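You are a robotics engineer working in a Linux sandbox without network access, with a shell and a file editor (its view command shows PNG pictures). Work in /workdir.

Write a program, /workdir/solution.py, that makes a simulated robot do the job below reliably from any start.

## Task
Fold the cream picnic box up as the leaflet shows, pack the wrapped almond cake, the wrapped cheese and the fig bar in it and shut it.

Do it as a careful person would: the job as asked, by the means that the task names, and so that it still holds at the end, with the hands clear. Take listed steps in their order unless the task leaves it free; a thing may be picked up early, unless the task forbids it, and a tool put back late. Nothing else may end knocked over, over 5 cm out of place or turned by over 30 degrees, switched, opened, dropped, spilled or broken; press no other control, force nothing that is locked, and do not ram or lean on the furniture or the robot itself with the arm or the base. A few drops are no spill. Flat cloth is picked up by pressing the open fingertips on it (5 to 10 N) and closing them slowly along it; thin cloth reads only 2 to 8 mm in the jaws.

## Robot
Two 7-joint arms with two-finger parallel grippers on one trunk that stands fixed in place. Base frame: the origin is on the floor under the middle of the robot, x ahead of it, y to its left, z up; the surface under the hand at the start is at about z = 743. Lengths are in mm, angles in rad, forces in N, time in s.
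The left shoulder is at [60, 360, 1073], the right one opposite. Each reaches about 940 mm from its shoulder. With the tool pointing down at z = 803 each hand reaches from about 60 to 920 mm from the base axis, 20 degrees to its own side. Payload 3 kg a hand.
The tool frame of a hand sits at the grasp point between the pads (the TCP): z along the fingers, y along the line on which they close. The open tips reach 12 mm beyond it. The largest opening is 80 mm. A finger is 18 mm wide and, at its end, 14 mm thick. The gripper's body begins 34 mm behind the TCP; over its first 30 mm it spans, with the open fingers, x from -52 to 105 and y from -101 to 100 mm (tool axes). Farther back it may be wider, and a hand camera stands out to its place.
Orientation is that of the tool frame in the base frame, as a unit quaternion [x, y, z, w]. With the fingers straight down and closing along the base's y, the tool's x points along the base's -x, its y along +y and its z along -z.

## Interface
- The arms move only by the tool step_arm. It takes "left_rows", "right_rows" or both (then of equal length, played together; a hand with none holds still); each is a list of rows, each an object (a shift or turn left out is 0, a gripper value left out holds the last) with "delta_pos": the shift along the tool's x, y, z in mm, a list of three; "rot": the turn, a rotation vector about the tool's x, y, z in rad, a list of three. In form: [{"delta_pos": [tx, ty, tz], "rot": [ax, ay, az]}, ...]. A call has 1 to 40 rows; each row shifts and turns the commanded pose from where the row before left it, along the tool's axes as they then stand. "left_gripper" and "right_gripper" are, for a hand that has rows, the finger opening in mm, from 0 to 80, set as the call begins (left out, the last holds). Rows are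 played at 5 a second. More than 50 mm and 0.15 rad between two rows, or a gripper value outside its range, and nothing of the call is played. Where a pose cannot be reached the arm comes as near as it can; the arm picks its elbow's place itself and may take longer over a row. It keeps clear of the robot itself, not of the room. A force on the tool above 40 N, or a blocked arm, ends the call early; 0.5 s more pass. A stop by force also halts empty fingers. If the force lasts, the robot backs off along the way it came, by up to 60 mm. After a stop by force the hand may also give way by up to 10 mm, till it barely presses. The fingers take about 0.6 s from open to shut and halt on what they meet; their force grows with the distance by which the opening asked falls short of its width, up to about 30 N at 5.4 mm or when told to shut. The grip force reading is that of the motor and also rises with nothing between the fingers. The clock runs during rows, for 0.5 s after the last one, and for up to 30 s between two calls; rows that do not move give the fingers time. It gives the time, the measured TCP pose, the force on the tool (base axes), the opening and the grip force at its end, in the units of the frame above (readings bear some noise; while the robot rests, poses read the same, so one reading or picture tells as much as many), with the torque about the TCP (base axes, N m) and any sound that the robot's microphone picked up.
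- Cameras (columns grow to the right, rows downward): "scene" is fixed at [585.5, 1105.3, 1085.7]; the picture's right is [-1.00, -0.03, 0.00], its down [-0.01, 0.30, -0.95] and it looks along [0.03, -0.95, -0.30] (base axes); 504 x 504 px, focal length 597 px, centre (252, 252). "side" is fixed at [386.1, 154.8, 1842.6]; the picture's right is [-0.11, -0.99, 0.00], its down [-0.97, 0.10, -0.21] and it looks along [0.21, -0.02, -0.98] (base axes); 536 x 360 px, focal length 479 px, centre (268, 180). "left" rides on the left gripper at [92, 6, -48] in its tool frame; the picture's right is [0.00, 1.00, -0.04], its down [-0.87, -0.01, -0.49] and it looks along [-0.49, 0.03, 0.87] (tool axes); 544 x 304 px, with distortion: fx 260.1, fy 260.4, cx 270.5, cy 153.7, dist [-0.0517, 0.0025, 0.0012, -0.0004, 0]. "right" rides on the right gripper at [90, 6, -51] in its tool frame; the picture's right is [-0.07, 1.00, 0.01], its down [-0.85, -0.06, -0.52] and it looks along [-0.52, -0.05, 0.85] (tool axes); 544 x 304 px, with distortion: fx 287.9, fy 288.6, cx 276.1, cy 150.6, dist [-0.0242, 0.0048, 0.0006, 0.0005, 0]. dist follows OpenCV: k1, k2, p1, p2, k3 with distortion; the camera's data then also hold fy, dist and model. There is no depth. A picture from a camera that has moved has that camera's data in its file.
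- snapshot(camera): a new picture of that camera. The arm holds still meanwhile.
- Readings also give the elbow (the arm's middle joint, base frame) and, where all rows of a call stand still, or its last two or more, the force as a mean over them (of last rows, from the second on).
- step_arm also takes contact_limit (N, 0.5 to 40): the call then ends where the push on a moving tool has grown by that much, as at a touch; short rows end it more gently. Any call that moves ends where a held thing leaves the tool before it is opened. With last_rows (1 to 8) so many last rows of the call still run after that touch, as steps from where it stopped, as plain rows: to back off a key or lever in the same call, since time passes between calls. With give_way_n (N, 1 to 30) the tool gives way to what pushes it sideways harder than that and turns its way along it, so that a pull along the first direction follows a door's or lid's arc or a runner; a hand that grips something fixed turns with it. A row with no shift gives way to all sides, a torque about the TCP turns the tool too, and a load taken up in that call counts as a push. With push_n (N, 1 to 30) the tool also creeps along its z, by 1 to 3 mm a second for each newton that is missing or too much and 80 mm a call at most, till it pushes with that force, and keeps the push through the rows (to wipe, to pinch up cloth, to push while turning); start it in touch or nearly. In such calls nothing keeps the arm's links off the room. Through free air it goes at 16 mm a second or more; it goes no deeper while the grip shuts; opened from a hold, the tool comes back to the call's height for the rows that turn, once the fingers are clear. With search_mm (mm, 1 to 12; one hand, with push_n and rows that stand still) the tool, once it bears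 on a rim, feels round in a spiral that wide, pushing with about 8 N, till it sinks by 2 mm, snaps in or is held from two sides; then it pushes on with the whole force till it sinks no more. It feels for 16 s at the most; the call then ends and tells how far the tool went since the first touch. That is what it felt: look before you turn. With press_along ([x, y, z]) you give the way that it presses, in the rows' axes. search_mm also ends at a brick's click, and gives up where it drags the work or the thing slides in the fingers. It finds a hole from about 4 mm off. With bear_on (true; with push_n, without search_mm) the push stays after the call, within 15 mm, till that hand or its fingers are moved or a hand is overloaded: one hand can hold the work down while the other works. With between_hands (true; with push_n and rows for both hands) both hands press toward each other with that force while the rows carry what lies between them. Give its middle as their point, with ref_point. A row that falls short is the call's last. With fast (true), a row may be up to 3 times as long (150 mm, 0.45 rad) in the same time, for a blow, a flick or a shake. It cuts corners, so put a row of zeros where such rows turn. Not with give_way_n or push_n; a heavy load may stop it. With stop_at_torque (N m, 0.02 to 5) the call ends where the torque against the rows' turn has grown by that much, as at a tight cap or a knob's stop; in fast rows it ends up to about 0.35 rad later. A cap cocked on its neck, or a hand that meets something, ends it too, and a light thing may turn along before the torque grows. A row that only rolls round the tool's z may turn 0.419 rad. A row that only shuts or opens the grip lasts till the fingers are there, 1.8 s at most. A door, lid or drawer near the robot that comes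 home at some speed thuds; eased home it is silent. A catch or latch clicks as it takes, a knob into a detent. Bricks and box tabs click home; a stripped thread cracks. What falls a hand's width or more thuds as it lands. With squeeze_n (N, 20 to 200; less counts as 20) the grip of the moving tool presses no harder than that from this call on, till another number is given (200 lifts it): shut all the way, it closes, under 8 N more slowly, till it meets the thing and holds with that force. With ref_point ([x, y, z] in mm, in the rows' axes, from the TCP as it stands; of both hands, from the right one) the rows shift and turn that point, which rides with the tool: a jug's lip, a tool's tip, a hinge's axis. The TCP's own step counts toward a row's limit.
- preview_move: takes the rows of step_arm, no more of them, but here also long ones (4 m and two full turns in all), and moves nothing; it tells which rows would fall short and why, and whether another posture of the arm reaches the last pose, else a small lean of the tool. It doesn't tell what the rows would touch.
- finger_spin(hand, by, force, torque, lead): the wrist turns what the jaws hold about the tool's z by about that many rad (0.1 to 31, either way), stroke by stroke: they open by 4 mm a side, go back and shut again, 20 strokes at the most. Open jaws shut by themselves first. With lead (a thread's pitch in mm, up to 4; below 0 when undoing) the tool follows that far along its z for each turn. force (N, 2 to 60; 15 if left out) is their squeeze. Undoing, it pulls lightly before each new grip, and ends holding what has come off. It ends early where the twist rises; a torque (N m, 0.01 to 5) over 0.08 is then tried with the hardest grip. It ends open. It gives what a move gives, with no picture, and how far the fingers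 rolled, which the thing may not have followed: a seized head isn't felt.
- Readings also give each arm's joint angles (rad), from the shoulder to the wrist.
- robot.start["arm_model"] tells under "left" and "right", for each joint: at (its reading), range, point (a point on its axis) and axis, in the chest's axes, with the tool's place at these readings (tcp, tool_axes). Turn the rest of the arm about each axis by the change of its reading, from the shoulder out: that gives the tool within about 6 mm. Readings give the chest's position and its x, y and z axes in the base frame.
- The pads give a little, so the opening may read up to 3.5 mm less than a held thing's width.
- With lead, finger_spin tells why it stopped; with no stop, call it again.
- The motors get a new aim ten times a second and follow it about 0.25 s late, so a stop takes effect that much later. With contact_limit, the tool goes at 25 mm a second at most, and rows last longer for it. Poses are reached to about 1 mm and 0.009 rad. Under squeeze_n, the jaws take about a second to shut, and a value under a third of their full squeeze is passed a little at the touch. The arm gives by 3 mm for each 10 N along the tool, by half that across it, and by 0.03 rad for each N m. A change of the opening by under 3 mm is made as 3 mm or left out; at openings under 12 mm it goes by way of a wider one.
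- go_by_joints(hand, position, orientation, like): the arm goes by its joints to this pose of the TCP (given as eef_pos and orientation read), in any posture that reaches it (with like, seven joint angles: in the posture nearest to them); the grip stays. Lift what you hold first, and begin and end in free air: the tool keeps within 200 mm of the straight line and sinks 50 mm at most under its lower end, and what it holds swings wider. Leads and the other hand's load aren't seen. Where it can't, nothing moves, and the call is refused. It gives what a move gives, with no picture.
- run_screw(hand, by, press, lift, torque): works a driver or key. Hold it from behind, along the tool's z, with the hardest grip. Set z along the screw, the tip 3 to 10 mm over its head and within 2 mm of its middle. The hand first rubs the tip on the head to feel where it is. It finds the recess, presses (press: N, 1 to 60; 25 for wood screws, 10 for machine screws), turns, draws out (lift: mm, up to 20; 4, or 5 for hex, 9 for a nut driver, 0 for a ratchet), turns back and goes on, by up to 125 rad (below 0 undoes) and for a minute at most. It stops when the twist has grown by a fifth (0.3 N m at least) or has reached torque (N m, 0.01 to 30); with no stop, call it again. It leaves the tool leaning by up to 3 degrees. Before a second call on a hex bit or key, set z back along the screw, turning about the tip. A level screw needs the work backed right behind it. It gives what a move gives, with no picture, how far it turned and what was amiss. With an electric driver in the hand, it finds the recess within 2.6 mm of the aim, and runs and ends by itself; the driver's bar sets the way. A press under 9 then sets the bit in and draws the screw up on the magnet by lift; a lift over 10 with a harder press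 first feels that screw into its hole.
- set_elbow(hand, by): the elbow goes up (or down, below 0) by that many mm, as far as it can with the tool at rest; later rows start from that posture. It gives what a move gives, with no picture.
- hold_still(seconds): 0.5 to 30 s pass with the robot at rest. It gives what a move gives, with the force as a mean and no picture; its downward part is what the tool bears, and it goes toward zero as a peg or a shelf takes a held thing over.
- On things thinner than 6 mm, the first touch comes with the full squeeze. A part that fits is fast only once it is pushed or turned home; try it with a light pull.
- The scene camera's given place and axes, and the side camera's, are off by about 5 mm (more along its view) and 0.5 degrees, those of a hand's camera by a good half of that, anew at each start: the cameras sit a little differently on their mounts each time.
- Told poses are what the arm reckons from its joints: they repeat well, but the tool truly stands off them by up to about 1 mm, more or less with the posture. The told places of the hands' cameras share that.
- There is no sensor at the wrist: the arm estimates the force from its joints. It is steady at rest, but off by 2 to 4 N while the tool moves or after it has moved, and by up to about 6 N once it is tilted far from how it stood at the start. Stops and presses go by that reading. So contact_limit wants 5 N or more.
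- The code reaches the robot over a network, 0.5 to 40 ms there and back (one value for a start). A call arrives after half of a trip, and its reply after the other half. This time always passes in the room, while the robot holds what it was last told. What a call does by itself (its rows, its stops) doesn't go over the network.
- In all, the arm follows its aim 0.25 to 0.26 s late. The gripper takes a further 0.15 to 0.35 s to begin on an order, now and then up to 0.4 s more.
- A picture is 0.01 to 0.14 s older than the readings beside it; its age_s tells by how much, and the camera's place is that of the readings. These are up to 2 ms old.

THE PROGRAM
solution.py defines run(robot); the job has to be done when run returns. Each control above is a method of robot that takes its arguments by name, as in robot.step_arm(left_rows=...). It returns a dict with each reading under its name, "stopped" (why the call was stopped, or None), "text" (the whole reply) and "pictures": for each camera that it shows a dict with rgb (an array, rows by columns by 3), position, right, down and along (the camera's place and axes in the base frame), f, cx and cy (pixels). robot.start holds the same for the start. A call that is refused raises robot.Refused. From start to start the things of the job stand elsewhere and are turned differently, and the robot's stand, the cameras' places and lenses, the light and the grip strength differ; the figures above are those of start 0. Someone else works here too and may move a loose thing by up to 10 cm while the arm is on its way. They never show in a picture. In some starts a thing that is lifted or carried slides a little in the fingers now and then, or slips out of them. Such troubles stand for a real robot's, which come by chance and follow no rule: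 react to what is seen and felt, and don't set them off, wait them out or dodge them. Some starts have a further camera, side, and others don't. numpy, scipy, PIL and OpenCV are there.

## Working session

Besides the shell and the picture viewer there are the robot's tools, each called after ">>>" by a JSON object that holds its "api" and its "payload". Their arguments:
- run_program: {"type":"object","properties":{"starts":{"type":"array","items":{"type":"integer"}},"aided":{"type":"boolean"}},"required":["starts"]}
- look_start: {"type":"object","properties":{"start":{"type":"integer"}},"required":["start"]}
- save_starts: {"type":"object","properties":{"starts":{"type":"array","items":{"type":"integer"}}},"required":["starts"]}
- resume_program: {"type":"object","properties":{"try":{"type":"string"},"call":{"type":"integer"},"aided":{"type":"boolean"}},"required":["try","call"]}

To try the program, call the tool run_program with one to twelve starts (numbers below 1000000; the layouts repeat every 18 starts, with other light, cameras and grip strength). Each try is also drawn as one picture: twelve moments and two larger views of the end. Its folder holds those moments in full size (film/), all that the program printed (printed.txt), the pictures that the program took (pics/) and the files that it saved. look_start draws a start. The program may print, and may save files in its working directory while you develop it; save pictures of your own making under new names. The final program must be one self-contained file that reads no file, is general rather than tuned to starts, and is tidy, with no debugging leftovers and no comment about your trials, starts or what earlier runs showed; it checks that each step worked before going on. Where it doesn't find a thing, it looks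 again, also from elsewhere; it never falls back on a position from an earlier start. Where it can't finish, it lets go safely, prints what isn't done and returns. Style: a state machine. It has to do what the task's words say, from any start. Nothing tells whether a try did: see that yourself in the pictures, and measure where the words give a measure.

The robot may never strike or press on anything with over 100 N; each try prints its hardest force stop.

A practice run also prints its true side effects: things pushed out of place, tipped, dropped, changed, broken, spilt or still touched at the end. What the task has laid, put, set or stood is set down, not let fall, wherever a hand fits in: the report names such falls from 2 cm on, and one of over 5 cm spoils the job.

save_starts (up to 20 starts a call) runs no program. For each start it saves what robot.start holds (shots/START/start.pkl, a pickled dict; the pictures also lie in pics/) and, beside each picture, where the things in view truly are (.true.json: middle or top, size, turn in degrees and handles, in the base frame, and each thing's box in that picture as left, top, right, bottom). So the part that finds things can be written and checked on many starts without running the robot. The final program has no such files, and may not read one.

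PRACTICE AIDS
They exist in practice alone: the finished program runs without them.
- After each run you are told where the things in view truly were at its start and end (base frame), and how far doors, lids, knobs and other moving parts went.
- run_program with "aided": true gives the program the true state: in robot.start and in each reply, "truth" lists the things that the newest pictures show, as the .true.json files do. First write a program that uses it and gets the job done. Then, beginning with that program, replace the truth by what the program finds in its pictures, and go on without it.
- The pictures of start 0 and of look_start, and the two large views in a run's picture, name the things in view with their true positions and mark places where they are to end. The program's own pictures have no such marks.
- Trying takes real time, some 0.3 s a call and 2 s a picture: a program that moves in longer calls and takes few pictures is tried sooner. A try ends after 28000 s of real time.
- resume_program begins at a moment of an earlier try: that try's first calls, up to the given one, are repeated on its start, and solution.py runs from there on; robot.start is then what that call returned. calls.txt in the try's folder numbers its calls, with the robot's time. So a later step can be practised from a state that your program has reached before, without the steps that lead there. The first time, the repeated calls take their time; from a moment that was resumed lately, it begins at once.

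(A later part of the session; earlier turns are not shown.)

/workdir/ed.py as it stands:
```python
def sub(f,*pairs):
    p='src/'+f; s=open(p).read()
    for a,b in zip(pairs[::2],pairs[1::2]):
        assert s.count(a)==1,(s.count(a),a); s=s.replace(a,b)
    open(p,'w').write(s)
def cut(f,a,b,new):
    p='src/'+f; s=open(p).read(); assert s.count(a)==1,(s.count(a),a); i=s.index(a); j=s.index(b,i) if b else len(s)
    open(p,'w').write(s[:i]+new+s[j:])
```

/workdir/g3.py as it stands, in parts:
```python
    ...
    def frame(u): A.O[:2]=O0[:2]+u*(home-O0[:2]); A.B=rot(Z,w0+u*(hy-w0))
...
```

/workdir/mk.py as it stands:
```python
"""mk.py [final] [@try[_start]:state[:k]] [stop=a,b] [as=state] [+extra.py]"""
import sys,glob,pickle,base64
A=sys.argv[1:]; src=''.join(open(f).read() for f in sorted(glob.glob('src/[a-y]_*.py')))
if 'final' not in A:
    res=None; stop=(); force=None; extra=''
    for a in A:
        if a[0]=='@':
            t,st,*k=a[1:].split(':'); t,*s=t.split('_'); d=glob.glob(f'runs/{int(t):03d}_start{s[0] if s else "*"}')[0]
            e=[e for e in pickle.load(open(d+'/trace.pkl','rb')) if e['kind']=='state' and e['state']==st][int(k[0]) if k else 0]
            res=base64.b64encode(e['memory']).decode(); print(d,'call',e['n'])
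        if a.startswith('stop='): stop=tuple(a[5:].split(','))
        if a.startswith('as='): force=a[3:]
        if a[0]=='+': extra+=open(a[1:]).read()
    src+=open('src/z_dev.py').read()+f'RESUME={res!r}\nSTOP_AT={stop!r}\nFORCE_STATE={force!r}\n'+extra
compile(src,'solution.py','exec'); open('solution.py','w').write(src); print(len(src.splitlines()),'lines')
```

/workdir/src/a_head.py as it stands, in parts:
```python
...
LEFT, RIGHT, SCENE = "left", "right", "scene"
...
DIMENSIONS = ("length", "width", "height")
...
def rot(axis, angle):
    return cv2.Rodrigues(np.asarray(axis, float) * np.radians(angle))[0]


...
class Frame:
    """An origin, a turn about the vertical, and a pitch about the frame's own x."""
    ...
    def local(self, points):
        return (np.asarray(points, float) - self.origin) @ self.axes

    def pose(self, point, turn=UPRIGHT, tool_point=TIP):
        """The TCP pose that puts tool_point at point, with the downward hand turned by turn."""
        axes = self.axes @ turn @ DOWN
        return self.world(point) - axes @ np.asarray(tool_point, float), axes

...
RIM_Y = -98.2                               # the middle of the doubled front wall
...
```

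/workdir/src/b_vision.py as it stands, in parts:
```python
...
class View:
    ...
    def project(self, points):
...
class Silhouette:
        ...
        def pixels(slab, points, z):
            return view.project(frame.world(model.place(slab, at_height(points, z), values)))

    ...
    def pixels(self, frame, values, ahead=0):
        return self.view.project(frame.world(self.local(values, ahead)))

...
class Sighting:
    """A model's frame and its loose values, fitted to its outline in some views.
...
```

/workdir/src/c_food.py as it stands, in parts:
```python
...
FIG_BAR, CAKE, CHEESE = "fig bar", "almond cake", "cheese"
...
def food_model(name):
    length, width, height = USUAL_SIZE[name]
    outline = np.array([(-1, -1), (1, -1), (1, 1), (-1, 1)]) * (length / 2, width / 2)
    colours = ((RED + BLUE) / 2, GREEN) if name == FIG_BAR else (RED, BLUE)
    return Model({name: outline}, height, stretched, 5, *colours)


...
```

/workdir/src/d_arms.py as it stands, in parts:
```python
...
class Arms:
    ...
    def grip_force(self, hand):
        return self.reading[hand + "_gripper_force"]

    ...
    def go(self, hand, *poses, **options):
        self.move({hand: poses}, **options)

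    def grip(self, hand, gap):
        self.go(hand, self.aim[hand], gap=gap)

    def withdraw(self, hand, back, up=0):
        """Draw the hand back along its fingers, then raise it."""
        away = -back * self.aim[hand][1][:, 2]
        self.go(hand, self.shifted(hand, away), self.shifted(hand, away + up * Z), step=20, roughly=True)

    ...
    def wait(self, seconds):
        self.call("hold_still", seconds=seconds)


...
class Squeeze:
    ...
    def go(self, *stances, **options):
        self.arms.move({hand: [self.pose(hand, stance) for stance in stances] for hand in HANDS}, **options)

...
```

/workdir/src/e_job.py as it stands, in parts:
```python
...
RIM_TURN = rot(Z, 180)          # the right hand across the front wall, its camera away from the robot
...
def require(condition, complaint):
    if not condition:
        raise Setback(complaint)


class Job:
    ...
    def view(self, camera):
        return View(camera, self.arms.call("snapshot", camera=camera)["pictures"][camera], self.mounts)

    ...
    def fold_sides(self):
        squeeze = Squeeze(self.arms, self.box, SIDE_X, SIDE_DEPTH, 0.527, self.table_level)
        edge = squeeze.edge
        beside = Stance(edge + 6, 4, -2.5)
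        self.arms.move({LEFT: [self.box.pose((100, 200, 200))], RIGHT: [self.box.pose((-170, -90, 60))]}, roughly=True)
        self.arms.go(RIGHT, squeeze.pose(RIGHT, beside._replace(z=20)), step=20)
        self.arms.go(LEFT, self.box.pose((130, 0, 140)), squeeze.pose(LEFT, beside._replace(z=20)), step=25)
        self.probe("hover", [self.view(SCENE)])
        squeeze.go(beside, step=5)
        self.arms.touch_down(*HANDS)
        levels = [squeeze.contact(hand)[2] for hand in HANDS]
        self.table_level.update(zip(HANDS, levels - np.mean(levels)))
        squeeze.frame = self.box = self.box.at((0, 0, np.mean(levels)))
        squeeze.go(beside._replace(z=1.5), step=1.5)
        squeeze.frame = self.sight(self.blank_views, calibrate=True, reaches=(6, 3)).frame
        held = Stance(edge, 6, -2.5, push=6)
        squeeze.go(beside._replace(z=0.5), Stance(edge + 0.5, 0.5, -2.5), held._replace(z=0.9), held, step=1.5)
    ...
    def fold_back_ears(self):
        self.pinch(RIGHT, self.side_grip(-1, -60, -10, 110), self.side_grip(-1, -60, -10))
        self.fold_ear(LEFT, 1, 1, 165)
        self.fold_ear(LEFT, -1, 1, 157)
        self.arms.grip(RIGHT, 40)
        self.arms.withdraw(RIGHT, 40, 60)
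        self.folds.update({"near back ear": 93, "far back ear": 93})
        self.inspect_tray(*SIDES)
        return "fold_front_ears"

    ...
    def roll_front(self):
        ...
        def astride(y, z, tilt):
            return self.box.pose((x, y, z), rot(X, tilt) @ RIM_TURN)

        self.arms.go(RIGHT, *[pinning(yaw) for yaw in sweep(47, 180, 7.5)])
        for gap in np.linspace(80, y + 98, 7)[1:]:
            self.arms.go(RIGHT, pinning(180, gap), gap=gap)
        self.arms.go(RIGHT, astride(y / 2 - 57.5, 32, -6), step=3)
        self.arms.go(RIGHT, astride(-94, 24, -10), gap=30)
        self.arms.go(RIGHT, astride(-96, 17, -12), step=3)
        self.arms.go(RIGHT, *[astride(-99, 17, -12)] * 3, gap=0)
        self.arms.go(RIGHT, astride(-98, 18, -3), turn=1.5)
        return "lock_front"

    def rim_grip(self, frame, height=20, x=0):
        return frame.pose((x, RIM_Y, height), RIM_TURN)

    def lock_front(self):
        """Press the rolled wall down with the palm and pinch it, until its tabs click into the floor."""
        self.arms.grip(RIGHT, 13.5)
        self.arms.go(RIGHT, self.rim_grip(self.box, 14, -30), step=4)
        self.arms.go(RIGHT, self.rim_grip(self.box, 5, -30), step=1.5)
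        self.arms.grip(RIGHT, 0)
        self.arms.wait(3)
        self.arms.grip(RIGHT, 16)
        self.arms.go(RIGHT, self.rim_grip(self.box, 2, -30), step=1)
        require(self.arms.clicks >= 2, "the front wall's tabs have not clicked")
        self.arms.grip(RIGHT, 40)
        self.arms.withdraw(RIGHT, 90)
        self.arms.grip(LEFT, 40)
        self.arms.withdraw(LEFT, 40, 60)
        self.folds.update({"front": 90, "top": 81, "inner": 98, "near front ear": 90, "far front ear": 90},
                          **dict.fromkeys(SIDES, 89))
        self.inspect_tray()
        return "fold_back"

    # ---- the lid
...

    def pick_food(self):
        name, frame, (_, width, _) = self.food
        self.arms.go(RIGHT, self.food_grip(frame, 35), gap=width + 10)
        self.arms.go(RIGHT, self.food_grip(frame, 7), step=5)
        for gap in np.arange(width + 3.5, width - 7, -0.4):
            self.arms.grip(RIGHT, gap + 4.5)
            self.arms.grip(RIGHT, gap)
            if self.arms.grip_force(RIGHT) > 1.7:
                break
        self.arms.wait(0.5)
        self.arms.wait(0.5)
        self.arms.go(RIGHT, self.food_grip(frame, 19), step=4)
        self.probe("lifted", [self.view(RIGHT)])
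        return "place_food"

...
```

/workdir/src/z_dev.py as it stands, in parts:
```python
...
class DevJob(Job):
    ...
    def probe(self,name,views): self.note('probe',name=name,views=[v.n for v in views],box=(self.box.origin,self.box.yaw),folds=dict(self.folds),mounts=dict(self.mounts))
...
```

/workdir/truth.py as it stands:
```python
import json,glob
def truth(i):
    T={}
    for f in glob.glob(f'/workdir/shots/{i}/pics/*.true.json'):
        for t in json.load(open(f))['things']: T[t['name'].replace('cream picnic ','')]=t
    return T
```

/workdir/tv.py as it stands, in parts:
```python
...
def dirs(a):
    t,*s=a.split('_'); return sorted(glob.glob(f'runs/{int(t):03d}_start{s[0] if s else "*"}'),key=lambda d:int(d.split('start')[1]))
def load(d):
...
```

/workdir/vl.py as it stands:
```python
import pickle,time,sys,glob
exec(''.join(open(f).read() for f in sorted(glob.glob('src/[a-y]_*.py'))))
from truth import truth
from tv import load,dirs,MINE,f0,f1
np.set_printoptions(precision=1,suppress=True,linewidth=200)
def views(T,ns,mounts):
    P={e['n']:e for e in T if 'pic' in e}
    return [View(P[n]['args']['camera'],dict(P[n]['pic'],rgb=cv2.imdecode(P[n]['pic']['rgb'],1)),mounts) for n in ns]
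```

>>> {"api": "run_program", "payload": {"starts": [9,11,16], "aided": true}}

```text
start 9: the program ran to its end; ended at 544 s after 302 calls; force stops 0; side effects: none; picture: runs/055_start9/film.png
truly, at the start (base frame, mm): cream picnic box middle [612.0, 226.0, 740.0], turned -3.0 degrees; wrapped almond cake middle [647.0, -68.0, 759.0], turned -86.0 degrees; cream picnic box inside top [612.0, 228.0, 741.0], turned -3.0 degrees; wrapped cheese middle [621.0, -148.0, 759.0], turned 172.0 degrees; fig bar middle [568.0, -217.0, 758.0], turned -17.0 degrees; cream picnic box back wall middle [619.0, 353.0, 740.0], turned to -0.0 degrees (shut 90.0, open 0.0); cream picnic box left back ear middle [498.0, 360.0, 740.0], turned to 0.0 degrees (shut 90.0, open 0.0); cream picnic box left side middle [490.0, 233.0, 740.0], turned to 0.0 degrees (shut 90.0, open 0.0); cream picnic box right back ear middle [741.0, 346.0, 740.0], turned to 0.0 degrees (shut 90.0, open 0.0); cream picnic box lid middle [626.0, 475.0, 740.0], turned to 0.0 degrees (shut 90.0, open 0.0); cream picnic box right side middle [734.0, 219.0, 740.0], turned to 0.0 degrees (shut 90.0, open 0.0); cream picnic box left lid wing middle [515.0, 485.0, 740.0], turned to 0.0 degrees (shut 90.0, open 0.0); cream picnic box front wall middle [605.0, 99.0, 740.0], turned to -0.0 degrees (shut 90.0, open 0.0); cream picnic box right lid wing middle [739.0, 472.0, 740.0], turned to 0.0 degrees (shut 90.0, open 0.0); cream picnic box left front ear middle [483.0, 106.0, 740.0], turned to -0.0 degrees (shut 90.0, open 0.0); cream picnic box wall top middle [603.0, 70.0, 740.0], turned to -0.0 degrees (shut 90.0, open 0.0)
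truly, at the end (base frame, mm): cream picnic box middle [578.0, 147.0, 740.0], turned 32.0 degrees; wrapped almond cake middle [534.0, 155.0, 751.0], turned -57.0 degrees; cream picnic box inside top [577.0, 149.0, 741.0], turned 32.0 degrees; wrapped cheese middle [596.0, 193.0, 751.0], turned -58.0 degrees; fig bar middle [602.0, 108.0, 749.0], turned 33.0 degrees; cream picnic box wall top middle [630.0, 64.0, 791.0], turned to 81.4 degrees (shut 90.0, open 0.0); cream picnic box back wall middle [523.0, 234.0, 765.0], turned to 87.7 degrees (shut 90.0, open 0.0); cream picnic box front wall middle [632.0, 61.0, 765.0], turned to 89.5 degrees (shut 90.0, open 0.0); cream picnic box inner wall middle [628.0, 67.0, 767.0], turned to 97.7 degrees (shut 90.0, open 0.0); cream picnic box lid flap middle [626.0, 71.0, 767.0], turned to 86.7 degrees (shut 90.0, open 0.0); cream picnic box left back ear middle [468.0, 194.0, 766.0], turned to 89.8 degrees (shut 90.0, open 0.0); cream picnic box left front ear middle [573.0, 28.0, 766.0], turned to 89.6 degrees (shut 90.0, open 0.0); cream picnic box right back ear middle [583.0, 267.0, 766.0], turned to 89.8 degrees (shut 90.0, open 0.0); cream picnic box right front ear middle [688.0, 100.0, 766.0], turned to 89.6 degrees (shut 90.0, open 0.0); picnic serving board middle [615.0, -138.0, 744.0], turned -24.0 degrees; cream picnic box lid middle [574.0, 153.0, 789.0], turned to 93.1 degrees (shut 90.0, open 0.0)
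truly, parts that move: cream picnic box back wall turns from 90 (shut) to 0 (open) degrees: -0 at the start, -1.2 to 90.5 on the way, 87.7 at the end; cream picnic box left back ear turns from 90 (shut) to 0 (open) degrees: 0 at the start, 0 to 161.5 on the way, 89.8 at the end; cream picnic box left side turns from 90 (shut) to 0 (open) degrees: 0 at the start, 0 to 133.4 on the way, 89.4 at the end; cream picnic box right back ear turns from 90 (shut) to 0 (open) degrees: 0 at the start, 0 to 157.4 on the way, 89.8 at the end; cream picnic box lid turns from 90 (shut) to 0 (open) degrees: 0 at the start, -5.4 to 93.1 on the way, 93.1 at the end; cream picnic box right side turns from 90 (shut) to 0 (open) degrees: 0 at the start, 0 to 133.5 on the way, 89.4 at the end; cream picnic box left lid wing turns from 90 (shut) to 0 (open) degrees: 0 at the start, -0.1 to 151.3 on the way, 87.9 at the end; cream picnic box front wall turns from 90 (shut) to 0 (open) degrees: -0 at the start, -1.8 to 91.1 on the way, 89.5 at the end

start 11: the program ran to its end; ended at 206 s after 103 calls; force stops 0; side effects: wj box front is still touched; wj box right side is still touched; wj box roll is still touched; picture: runs/055_start11/film.png
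truly, at the start (base frame, mm): cream picnic box middle [653.0, 129.0, 746.0], turned -4.0 degrees; wrapped almond cake middle [628.0, -186.0, 766.0], turned 3.0 degrees; cream picnic box inside top [653.0, 131.0, 748.0], turned -4.0 degrees; wrapped cheese middle [541.0, -159.0, 765.0], turned 78.0 degrees; fig bar middle [461.0, -142.0, 764.0], turned 71.0 degrees; picnic serving board middle [565.0, -167.0, 750.0], turned -103.0 degrees; cream picnic box left side middle [531.0, 137.0, 746.0], turned to 0.0 degrees (shut 90.0, open 0.0); cream picnic box left back ear middle [539.0, 263.0, 746.0], turned to 0.0 degrees (shut 90.0, open 0.0); cream picnic box back wall middle [661.0, 256.0, 746.0], turned to -0.0 degrees (shut 90.0, open 0.0); cream picnic box left front ear middle [523.0, 9.0, 746.0], turned to -0.0 degrees (shut 90.0, open 0.0); cream picnic box front wall middle [645.0, 2.0, 746.0], turned to -0.0 degrees (shut 90.0, open 0.0); cream picnic box wall top middle [643.0, -27.0, 746.0], turned to -0.0 degrees (shut 90.0, open 0.0); cream picnic box inner wall middle [641.0, -55.0, 746.0], turned to 0.0 degrees (shut 90.0, open 0.0); cream picnic box right side middle [775.0, 121.0, 746.0], turned to 0.0 degrees (shut 90.0, open 0.0); cream picnic box right back ear middle [783.0, 248.0, 746.0], turned to 0.0 degrees (shut 90.0, open 0.0); cream picnic box right front ear middle [767.0, -6.0, 746.0], turned to -0.0 degrees (shut 90.0, open 0.0)
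truly, at the end (base frame, mm): cream picnic box middle [525.0, 298.0, 746.0], turned 5.0 degrees; wrapped almond cake middle [628.0, -186.0, 766.0], turned 3.0 degrees; cream picnic box inside top [525.0, 300.0, 748.0], turned 5.0 degrees; wrapped cheese middle [541.0, -159.0, 765.0], turned 78.0 degrees; fig bar middle [461.0, -142.0, 764.0], turned 71.0 degrees; cream picnic box left front ear middle [466.0, 194.0, 773.0], turned to 90.7 degrees (shut 90.0, open 0.0); cream picnic box inner wall middle [533.0, 205.0, 774.0], turned to 105.1 degrees (shut 90.0, open 0.0); cream picnic box front wall middle [534.0, 197.0, 772.0], turned to 90.3 degrees (shut 90.0, open 0.0); cream picnic box right back ear middle [583.0, 402.0, 771.0], turned to 89.9 degrees (shut 90.0, open 0.0); cream picnic box wall top middle [534.0, 200.0, 798.0], turned to 69.7 degrees (shut 90.0, open 0.0); cream picnic box right side middle [621.0, 307.0, 772.0], turned to 90.5 degrees (shut 90.0, open 0.0); cream picnic box right front ear middle [601.0, 206.0, 771.0], turned to 89.8 degrees (shut 90.0, open 0.0); cream picnic box left side middle [428.0, 289.0, 772.0], turned to 88.3 degrees (shut 90.0, open 0.0); cream picnic box back wall middle [513.0, 425.0, 746.0], turned to -0.0 degrees (shut 90.0, open 0.0); cream picnic box left back ear middle [447.0, 387.0, 773.0], turned to 94.9 degrees (shut 90.0, open 0.0); cream picnic box right lid wing middle [613.0, 560.0, 746.0], turned to 0.1 degrees (shut 90.0, open 0.0)
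truly, parts that move: cream picnic box left side turns from 90 (shut) to 0 (open) degrees: 0 at the start, 0 to 133.3 on the way, 88.3 at the end; cream picnic box left back ear turns from 90 (shut) to 0 (open) degrees: 0 at the start, 0 to 164.1 on the way, 94.9 at the end; cream picnic box back wall turns from 90 (shut) to 0 (open) degrees: -0 at the start, -0.9 to 1.5 on the way, -0 at the end; cream picnic box left front ear turns from 90 (shut) to 0 (open) degrees: -0 at the start, -0.1 to 124.2 on the way, 90.7 at the end; cream picnic box front wall turns from 90 (shut) to 0 (open) degrees: -0 at the start, -0.5 to 90.8 on the way, 90.3 at the end; cream picnic box wall top turns from 90 (shut) to 0 (open) degrees: -0 at the start, -0 to 97.1 on the way, 69.7 at the end; cream picnic box inner wall turns from 90 (shut) to 0 (open) degrees: 0 at the start, 0 to 111.5 on the way, 105.1 at the end; cream picnic box right side turns from 90 (shut) to 0 (open) degrees: 0 at the start, 0 to 134.5 on the way, 90.5 at the end

start 16: the program ran to its end; ended at 582 s after 340 calls; force stops 0; side effects: none; picture: runs/055_start16/film.png
truly, at the start (base frame, mm): cream picnic box middle [630.0, 238.0, 744.0], turned -27.0 degrees; wrapped almond cake middle [569.0, -249.0, 764.0], turned -129.0 degrees; cream picnic box inside top [630.0, 240.0, 745.0], turned -27.0 degrees; wrapped cheese middle [597.0, -168.0, 762.0], turned -15.0 degrees; fig bar middle [611.0, -111.0, 762.0], turned 174.0 degrees; cream picnic box left side middle [520.0, 293.0, 744.0], turned to 0.0 degrees (shut 90.0, open 0.0); cream picnic box front wall middle [573.0, 124.0, 744.0], turned to -0.0 degrees (shut 90.0, open 0.0); cream picnic box right side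 middle [739.0, 183.0, 744.0], turned to 0.0 degrees (shut 90.0, open 0.0); cream picnic box back wall middle [687.0, 352.0, 744.0], turned to -0.0 degrees (shut 90.0, open 0.0); cream picnic box wall top middle [560.0, 98.0, 744.0], turned to -0.0 degrees (shut 90.0, open 0.0); cream picnic box left front ear middle [464.0, 179.0, 744.0], turned to -0.0 degrees (shut 90.0, open 0.0); cream picnic box inner wall middle [547.0, 73.0, 744.0], turned to 0.0 degrees (shut 90.0, open 0.0); cream picnic box left back ear middle [577.0, 406.0, 744.0], turned to 0.0 degrees (shut 90.0, open 0.0); cream picnic box right front ear middle [682.0, 69.0, 744.0], turned to -0.0 degrees (shut 90.0, open 0.0); cream picnic box right back ear middle [795.0, 297.0, 744.0], turned to 0.0 degrees (shut 90.0, open 0.0); picnic serving board middle [597.0, -168.0, 748.0], turned 165.0 degrees
truly, at the end (base frame, mm): cream picnic box middle [577.0, 145.0, 744.0], turned 32.0 degrees; wrapped almond cake middle [532.0, 152.0, 756.0], turned -58.0 degrees; wrapped cheese middle [593.0, 191.0, 754.0], turned 121.0 degrees; cream picnic box wall top middle [630.0, 61.0, 795.0], turned to 86.6 degrees (shut 90.0, open 0.0); cream picnic box back wall middle [522.0, 232.0, 769.0], turned to 87.6 degrees (shut 90.0, open 0.0); cream picnic box right back ear middle [582.0, 265.0, 770.0], turned to 89.4 degrees (shut 90.0, open 0.0); cream picnic box front wall middle [631.0, 59.0, 769.0], turned to 89.4 degrees (shut 90.0, open 0.0); cream picnic box inner wall middle [627.0, 65.0, 770.0], turned to 92.5 degrees (shut 90.0, open 0.0); cream picnic box lid flap middle [625.0, 68.0, 771.0], turned to 86.6 degrees (shut 90.0, open 0.0); cream picnic box left front ear middle [572.0, 26.0, 770.0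], turned to 89.6 degrees (shut 90.0, open 0.0); cream picnic box left back ear middle [467.0, 192.0, 770.0], turned to 89.5 degrees (shut 90.0, open 0.0); cream picnic box lid middle [573.0, 151.0, 794.0], turned to 93.2 degrees (shut 90.0, open 0.0); picnic serving board middle [597.0, -168.0, 748.0], turned 165.0 degrees; cream picnic box right lid wing middle [653.0, 197.0, 773.0], turned to 89.6 degrees (shut 90.0, open 0.0); cream picnic box right side middle [659.0, 196.0, 769.0], turned to 89.4 degrees (shut 90.0, open 0.0); cream picnic box left lid wing middle [497.0, 99.0, 773.0], turned to 88.4 degrees (shut 90.0, open 0.0)
truly, parts that move: cream picnic box left side turns from 90 (shut) to 0 (open) degrees: 0 at the start, 0 to 135.8 on the way, 89.4 at the end; cream picnic box front wall turns from 90 (shut) to 0 (open) degrees: -0 at the start, -1.4 to 90.7 on the way, 89.4 at the end; cream picnic box right side turns from 90 (shut) to 0 (open) degrees: 0 at the start, 0 to 133.6 on the way, 89.4 at the end; cream picnic box back wall turns from 90 (shut) to 0 (open) degrees: -0 at the start, -2.9 to 90.5 on the way, 87.6 at the end; cream picnic box wall top turns from 90 (shut) to 0 (open) degrees: -0 at the start, -0 to 98.1 on the way, 86.6 at the end; cream picnic box left front ear turns from 90 (shut) to 0 (open) degrees: -0 at the start, -1.9 to 129.2 on the way, 89.6 at the end; cream picnic box inner wall turns from 90 (shut) to 0 (open) degrees: 0 at the start, 0 to 114.4 on the way, 92.5 at the end; cream picnic box left back ear turns from 90 (shut) to 0 (open) degrees: 0 at the start, -2 to 163.7 on the way, 89.5 at the end
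```

```bash
cd /workdir && python3 tv.py 55
```

```text
055_start9 |find_blank@0 (0,1,2,-0.0 a94) |fold_sides@9 (0,1,0,-0.1 a94) (-1,1,0,0.0 a84 L77/76 R76/76) |fold_back_ears@36 (-1,1,0,-0.1 a87 L77/77 R69/70) |fold_front_ears@53 (0,1,0,0.0 a65 L74/74 R79/80) |raise_front@69 (-1,2,0,-0.0 a67 F45/47 T5/1) |roll_front@82 [95 STOP row 1 (right hand): the held thing left the tool] |lock_front@98 [104 heard: click, click] (0,0,0,-0.0 a85) |fold_back@113 (0,-2,0,0.2 a82 B26/0 Lid-0/-2 Fl55/54) |fold_wings@137 (-1,-1,0,-0.1 a84 B24/27 Lid3/-2 Fl53/54 LW87/88 RW87/89) |find_food@155 (fig 1,0,0 0d s-6.3,-2.9,0.5 a65) |pick_food@172 |place_food@186 |find_food@191 (alm -1,-1,1 0d s-1.0,-0.6,-1.2 a99) |pick_food@202 |place_food@230 |find_food@235 (che 0,0,0 -0d s-0.8,-1.4,-1.1 a96) |pick_food@246 |place_food@270 |shut_lid@275 (-1,-1,0,-0.1 a90 B24/27 Lid2/-2) (0,0,0,-0.2 a92 B85/88 Lid107/93) END L=89 R=89 LF=90 RF=90 LB=90 RB=90 F=90 T=81 I=98 B=88 Lid=93 LW=88 RW=89 Fl=87 cake(-33,30,13) cheese(40,29,13) fig(0,-46,11)
055_start11 |find_blank@0 (-1,2,0,-0.3 a92) |fold_sides@9 (-1,2,0,-0.3 a92) (-1,2,0,-0.4 a84 L77/77 R76/77) F33 |fold_back_ears@34 (-1,1,0,-0.1 a85 L77/77 R70/71) |fold_front_ears@51 (-1,2,0,0.0 a61 L73/74 R78/79) |raise_front@67 (-1,0,0,-0.3 a64 F46/47 T4/1) |roll_front@80 |lock_front@96 <<SETBACK the front wall's tabs have not clicked>> END L=88 R=90 LF=91 RF=90 LB=95 RB=90 F=90 T=70 I=105 cake(57,-492,22) cheese(-27,-457,21) fig(-105,-432,20)
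055_start16 |find_blank@0 (1,3,-0,-0.0 a93) |turn_blank@9 |find_blank@20 (0,2,1,-0.2 a94) |fold_sides@29 (0,2,-0,-0.2 a93) (0,2,-0,0.1 a85 L78/78 R75/77) |fold_back_ears@54 (0,1,-0,-0.2 a84 L79/78 R69/71) |fold_front_ears@71 (0,2,-0,-0.2 a71 L76/76 R79/80) |raise_front@87 (-1,2,-0,-0.1 a64 F45/47 T5/1) |roll_front@100 |lock_front@116 [122 heard: click, click] (0,1,-0,-0.1 a88) |fold_back@131 (0,-1,-0,-0.1 a71 B26/88 Lid-1/-2 Fl54/55) |fold_wings@155 (0,-1,-0,-0.3 a72 B25/26 Lid3/-2 Fl44/55 LW87/89 RW93/90) F30 |find_food@173 (fig 1,0,-1 0d s0.1,-0.9,-0.8 a83) |pick_food@184 |place_food@210 |find_food@215 (alm 0,0,0 -0d s-0.2,-1.5,-1.6 a84) |pick_food@232 [260 STOP row 1 (right hand): the held thing left the tool] [262 STOP row 1 (right hand): the held thing left the tool] |place_food@270 |find_food@275 (che 0,0,0 -0d s-1.6,-1.3,-0.8 a96) |pick_food@286 |place_food@308 |shut_lid@313 (0,-2,-0,-0.3 a71 B22/26 Lid6/-2) (1,-2,-0,0.1 a88 B86/88 Lid92/93) END L=89 R=89 LF=90 RF=90 LB=90 RB=89 F=89 T=87 I=92 B=88 Lid=93 LW=88 RW=90 Fl=87 cake(-34,30,14) cheese(38,31,12) fig(-2,-48,11)
```

```bash
cd /workdir; python3 tv.py 55_11 92 104; python3 tv.py 55_9 97 105; python3 tv.py 55_16 115 123; cat > gv.py <<'E'
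from tv import *
for a in sys.argv[1:]:
  for d in dirs(a):
    st=None
    for e in load(d):
        if e['kind']=='food': nm={'fig bar':'fig','almond cake':'cake'}.get(e['name'],e['name']); w=e['W'][nm]['size'][1]; est=e['size'][1]
        if e['kind']=='state':
            st=e['state']
            if st=='pick_food': print('\n'+d[5:],nm,w,f'est{est-w:+.1f}',end=' '); prev=99
        if e['kind']=='call' and st in('pick_food','place_food') and e['name']!='snapshot':
            l=e['last']; g=e['args'].get('right_gripper')
            if g is None and l['right_finger_gap']<w+4: print(f"[{l['right_finger_gap']-w:.1f}/{l['right_gripper_force']}]",end=' ')
            elif g is not None and g<prev and g<w+1.2: print(f"{g-w:.1f}:{l['right_finger_gap']-w:.1f}/{l['right_gripper_force']}",end=' ')
            prev=g or prev
E
python3 gv.py 55
```

```text
92 roll_f:827 R(-49,-87,33.7)F(1,1,6) L=90 R=90 LF=93 T=92 I=33
93 roll_f:828 R(-49,-93,25.7)F(1,3,5)g30.0>30.0/0.8 LF=90 T=97 I=52
94 roll_f:829 R(-49,-95,18.2)F(0,4,5) RF=90 I=60
95 roll_f:830 R(-49,-99,19.3)F(-3,-5,9)g0.0>12.0/33.1 L=89 T=69 I=111 box=522,301,744,4/0
96 roll_f:831 R(-50,-99,18.7)F(-2,1,3) R=89 T=68 I=112 box=521,300,744,4/0
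97 lock_f:839 R(-50,-99,18.3)F(-2,0,2)g13.5>14.6/4.7 L=88 T=71 I=102 box=521,299,744,4/0
98 lock_f:840 L(98,63,28.7)F(5,5,1) R(-31,-100,13.7)F(-6,-3,3) R=90 T=70 I=103 box=525,298,744,6/0
99 lock_f:841 R(-29,-100,9.8)F(-6,-4,14) T=71 box=525,298,744,5/0
100 lock_f:842 R(-29,-100,9.8)F(-6,-7,14)g0.0>13.7/26.1 I=104
101 lock_f:843 R(-29,-100,9.8)F(-6,-7,15) T=70
102 lock_f:844 R(-28,-99,9.9)F(-3,-3,13)g16.0>16.3/0.1 I=105
103 lock_f:845 L(98,63,28.7)F(5,5,1) R(-28,-98,9.8)F(-5,-6,19) LF=91
<< SETBACK the front wall's tabs have not clicked
97 roll_f:830 R(-50,-99,20.2)F(-5,-6,9)g0.0>11.9/42.7 L=89 R=89 LB=93 T=70 I=110 box=521,305,738,4/0
98 roll_f:831 R(-50,-99,19.5)F(-2,-2,3) T=69 I=111 box=520,304,738,4/0
99 lock_f:839 R(-50,-98,19.2)F(-2,-3,2)g13.5>15.8/9.8 L=88 LF=91 T=72 I=98 box=520,302,738,4/0
100 lock_f:840 L(101,65,29.6)F(12,8,-2) R(-34,-98,16.1)F(-13,-7,10) R=91 I=99 B=-1 box=527,304,739,6/1
101 lock_f:841 L(101,65,29.5)F(11,8,-2) R(-32,-98,12.9)F(-10,-9,20)
102 lock_f:842 L(101,66,30.0)F(11,10,-1) R(-32,-99,12.0)F(-10,-10,18)g0.0>9.2/42.4 LF=90 T=71 I=109 box=527,305,739,6/1
103 lock_f:843 L(101,66,30.2)F(12,10,-1) R(-32,-99,12.0)F(-10,-10,18)
104 lock_f:844 R(-30,-98,8.1)F(-4,-2,7)g16.0>16.5/0.8 L=89 R=89 T=82 I=97 B=0 box=520,301,738,5/0 heard: click, click
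105 lock_f:845 R(-30,-98,8.1)F(-6,-5,14)
115 roll_f:830 R(-50,-100,18.9)F(-3,-4,8)g0.0>11.7/42.6 T=69 I=111 box=525,305,742,4/0
116 roll_f:831 R(-50,-99,18.8)F(-1,-4,3) T=66 I=114 box=524,305,742,4/0
117 lock_f:839 R(-50,-99,18.4)F(0,-1,3)g13.5>15.0/10.9 L=88 R=89 T=71 I=101 box=523,302,742,4/0
118 lock_f:840 L(100,64,28.6)F(11,3,-2) R(-34,-100,14.7)F(-13,-7,10) R=91 T=70 I=102 B=-1 box=531,304,743,6/0
119 lock_f:841 L(100,63,28.7)F(10,3,-2) R(-31,-99,11.1)F(-6,-9,17) R=92
120 lock_f:842 L(100,64,28.7)F(10,5,-1) R(-31,-100,10.0)F(-8,-12,17)g0.0>9.4/42.9 T=71 I=109 box=531,305,743,6/0
121 lock_f:843 L(101,64,28.8)F(11,5,-1) R(-31,-100,9.9)F(-8,-11,17) box=531,305,743,6/1
122 lock_f:844 R(-30,-99,8.7)F(-1,-3,12)g16.0>16.3/0.0 L=89 R=90 T=82 I=97 B=0 box=527,303,742,5/0 heard: click, click
123 lock_f:845 R(-30,-99,8.4)F(-4,-6,16) LF=91 T=84 I=95

055_start9 fig 35.0 est-2.9 0.6:1.0/0.1 0.2:0.0/0.0 -0.2:0.0/0.1 -0.6:-0.7/1.8 [-0.7/1.1] [-0.7/1.0] [-0.7/0.9] [-0.7/1.5] [-0.7/1.5] 
055_start9 cake 48.0 est-0.6 0.9:0.8/0.0 0.5:0.2/0.7 0.1:0.2/0.7 -0.3:-0.5/1.2 -0.7:-2.5/1.6 -1.1:-2.8/1.8 [-2.8/1.1] [-2.8/1.2] [-2.5/1.7] [-2.8/2.0] [-2.8/1.0] 
055_start9 cheese 43.0 est-1.4 0.9:0.9/0.0 0.5:0.9/0.1 0.1:-0.1/0.0 -0.3:-0.1/0.0 -0.7:-0.8/1.4 -1.1:-0.8/4.0 [-0.8/3.9] [-0.8/3.9] [-0.8/3.9] [-0.8/3.7] [-0.8/4.0] 
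055_start16 fig 30.0 est-0.9 1.0:1.5/0.0 0.6:0.4/0.1 0.2:0.4/0.1 -0.2:-0.2/1.5 -0.6:-0.2/0.1 -1.0:-0.4/2.9 [-0.6/2.5] [-0.6/2.5] [-0.4/3.4] [-0.4/3.6] [-0.4/3.8] 
055_start16 cake 50.0 est-1.5 1.2:0.8/0.0 0.8:0.8/0.2 0.4:0.8/0.1 -0.0:-0.2/0.2 -0.4:-0.2/0.3 -0.8:-1.0/0.7 -1.2:-1.7/0.2 -1.6:-1.4/1.0 -2.0:-2.2/0.9 -2.4:-3.9/1.0 -2.8:-2.7/1.4 -3.2:-3.6/1.6 -3.6:-3.2/1.7 -4.0:-3.9/1.8 [-3.8/2.0] [-3.8/2.4] [-3.4/4.0] [-3.4/2.8] [-3.4/3.4] 
055_start16 cheese 44.0 est-1.3 1.0:1.1/0.0 0.6:1.1/0.1 0.2:0.0/0.1 -0.2:0.0/0.0 -0.6:-0.5/2.8 [-0.5/2.5] [-0.5/2.8] [-0.5/2.3] [-0.5/3.0] [-0.5/2.0] 
```

```bash
cd /workdir && cat > v3.py <<'E'
from vl import *
# v3.py try_start k : draw the k-th food fit
ims=[]
for a,k in zip(sys.argv[1::2],sys.argv[2::2]):
    T=load(dirs(a)[0]); e=[e for e in T if e['kind']=='food' and len(e['views'])>3][int(k)]
    V=views(T,e['views'],dict(e['mounts'])); S=Sighting(V,food_model(e['name']),Frame(*e['frame0']),{},DIMENSIONS,**e['options']); row=[]
    for v,o in zip(V,S.outlines):
        c=v.project(S.frame.origin); z=2 if v is not V[-1] else 1; M=np.array([[z,0,150-z*c[0]],[0,z,150-z*c[1]]]); im=cv2.warpAffine(v.rgb.astype(np.uint8),M,(300,300))
        for P,col in ((o.found,(255,0,0)),(o.pixels(S.frame,S.values),(0,255,0))):
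            for p in P:
                if np.isfinite(p).all(): cv2.circle(im,tuple(np.round((M@[*p,1])*8).astype(int)),8,col,-1,shift=3)
        row.append(im)
    ims.append(np.hstack(row))
cv2.imwrite('v/a.png',np.vstack(ims)[...,::-1])
E
python3 v3.py 55_9 0 55_16 0 55_16 1
```

```text
(no output)
```

View /workdir/v/a.png

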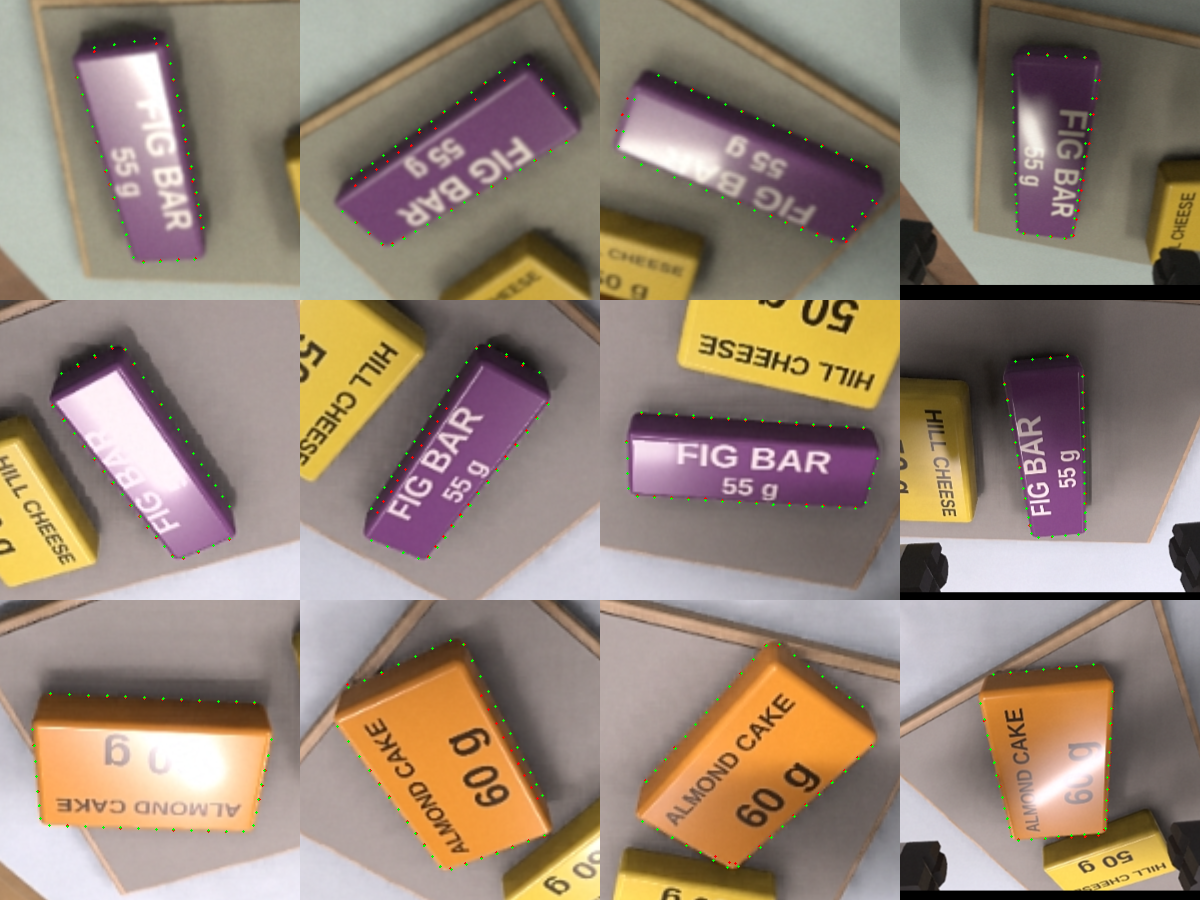

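```bash
cd /workdir && python3 - <<'E'
from ed import *
cut('e_job.py','        self.arms.go(RIGHT, astride(-96, 17, -12), step=3)','        self.arms.grip(RIGHT, 40)\n        self.arms.withdraw(RIGHT, 90)','''        return "lock_front"

    def rim_grip(self, frame, height=20):
        return frame.pose((0, RIM_Y, height), RIM_TURN)

    def lock_front(self):
        """Pinch the rolled wall, rock the hand to drive its tabs down, and press them home with the palm."""
        x = self.box.local(self.arms.aim[RIGHT][0])[0]

        def astride(y, z, tilt):
            return self.box.pose((x, y, z), rot(X, tilt) @ RIM_TURN)

        for _ in range(3):
            self.arms.go(RIGHT, astride(-96, 17, -12), step=3, turn=3)
            self.arms.go(RIGHT, *[astride(-99, 17, -12)] * 3, gap=0)
            self.arms.go(RIGHT, astride(-97, 18, -4), astride(-97, 19, 2), turn=1.5)
            self.arms.wait(3)
            self.arms.go(RIGHT, astride(-97, 19, 9), astride(-98, 18, 0), astride(-100, 17, -7), turn=1.2)
            self.arms.grip(RIGHT, 20)
            self.arms.go(RIGHT, astride(RIM_Y, 14, 0), astride(RIM_Y, 4, 0), step=1.5)
            if self.arms.clicks >= 2:
                break
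        require(self.arms.clicks >= 2, "the front wall's tabs have not clicked")
''')
sub('e_job.py','''        for gap in np.arange(width + 3.5, width - 7, -0.4):
            self.arms.grip(RIGHT, gap + 4.5)
            self.arms.grip(RIGHT, gap)
            if self.arms.grip_force(RIGHT) > 1.7:
                break
        self.arms.wait(0.5)
        self.arms.wait(0.5)
''','''        for gap in np.arange(width + 4.5, width - 7, -0.5 if name == CAKE else -0.2):
            self.arms.grip(RIGHT, gap + 4.5)
            self.arms.grip(RIGHT, gap)
            if self.arms.grip_force(RIGHT) > 1 and self.steady_grip_force() > 1.1:
                break
''','''    def pick_food(self):''','''    def steady_grip_force(self):
        forces = []
        for _ in range(3):
            self.arms.wait(0.5)
            forces.append(self.arms.grip_force(RIGHT))
        return np.mean(forces)

    def pick_food(self):''','gap=width + 10)','gap=width + 11)',
'''        self.probe("hover", [self.view(SCENE)])
''','''        self.probe("hover", [self.view(SCENE)])
''')
E
python3 mk.py
```

```text
1121 lines
```

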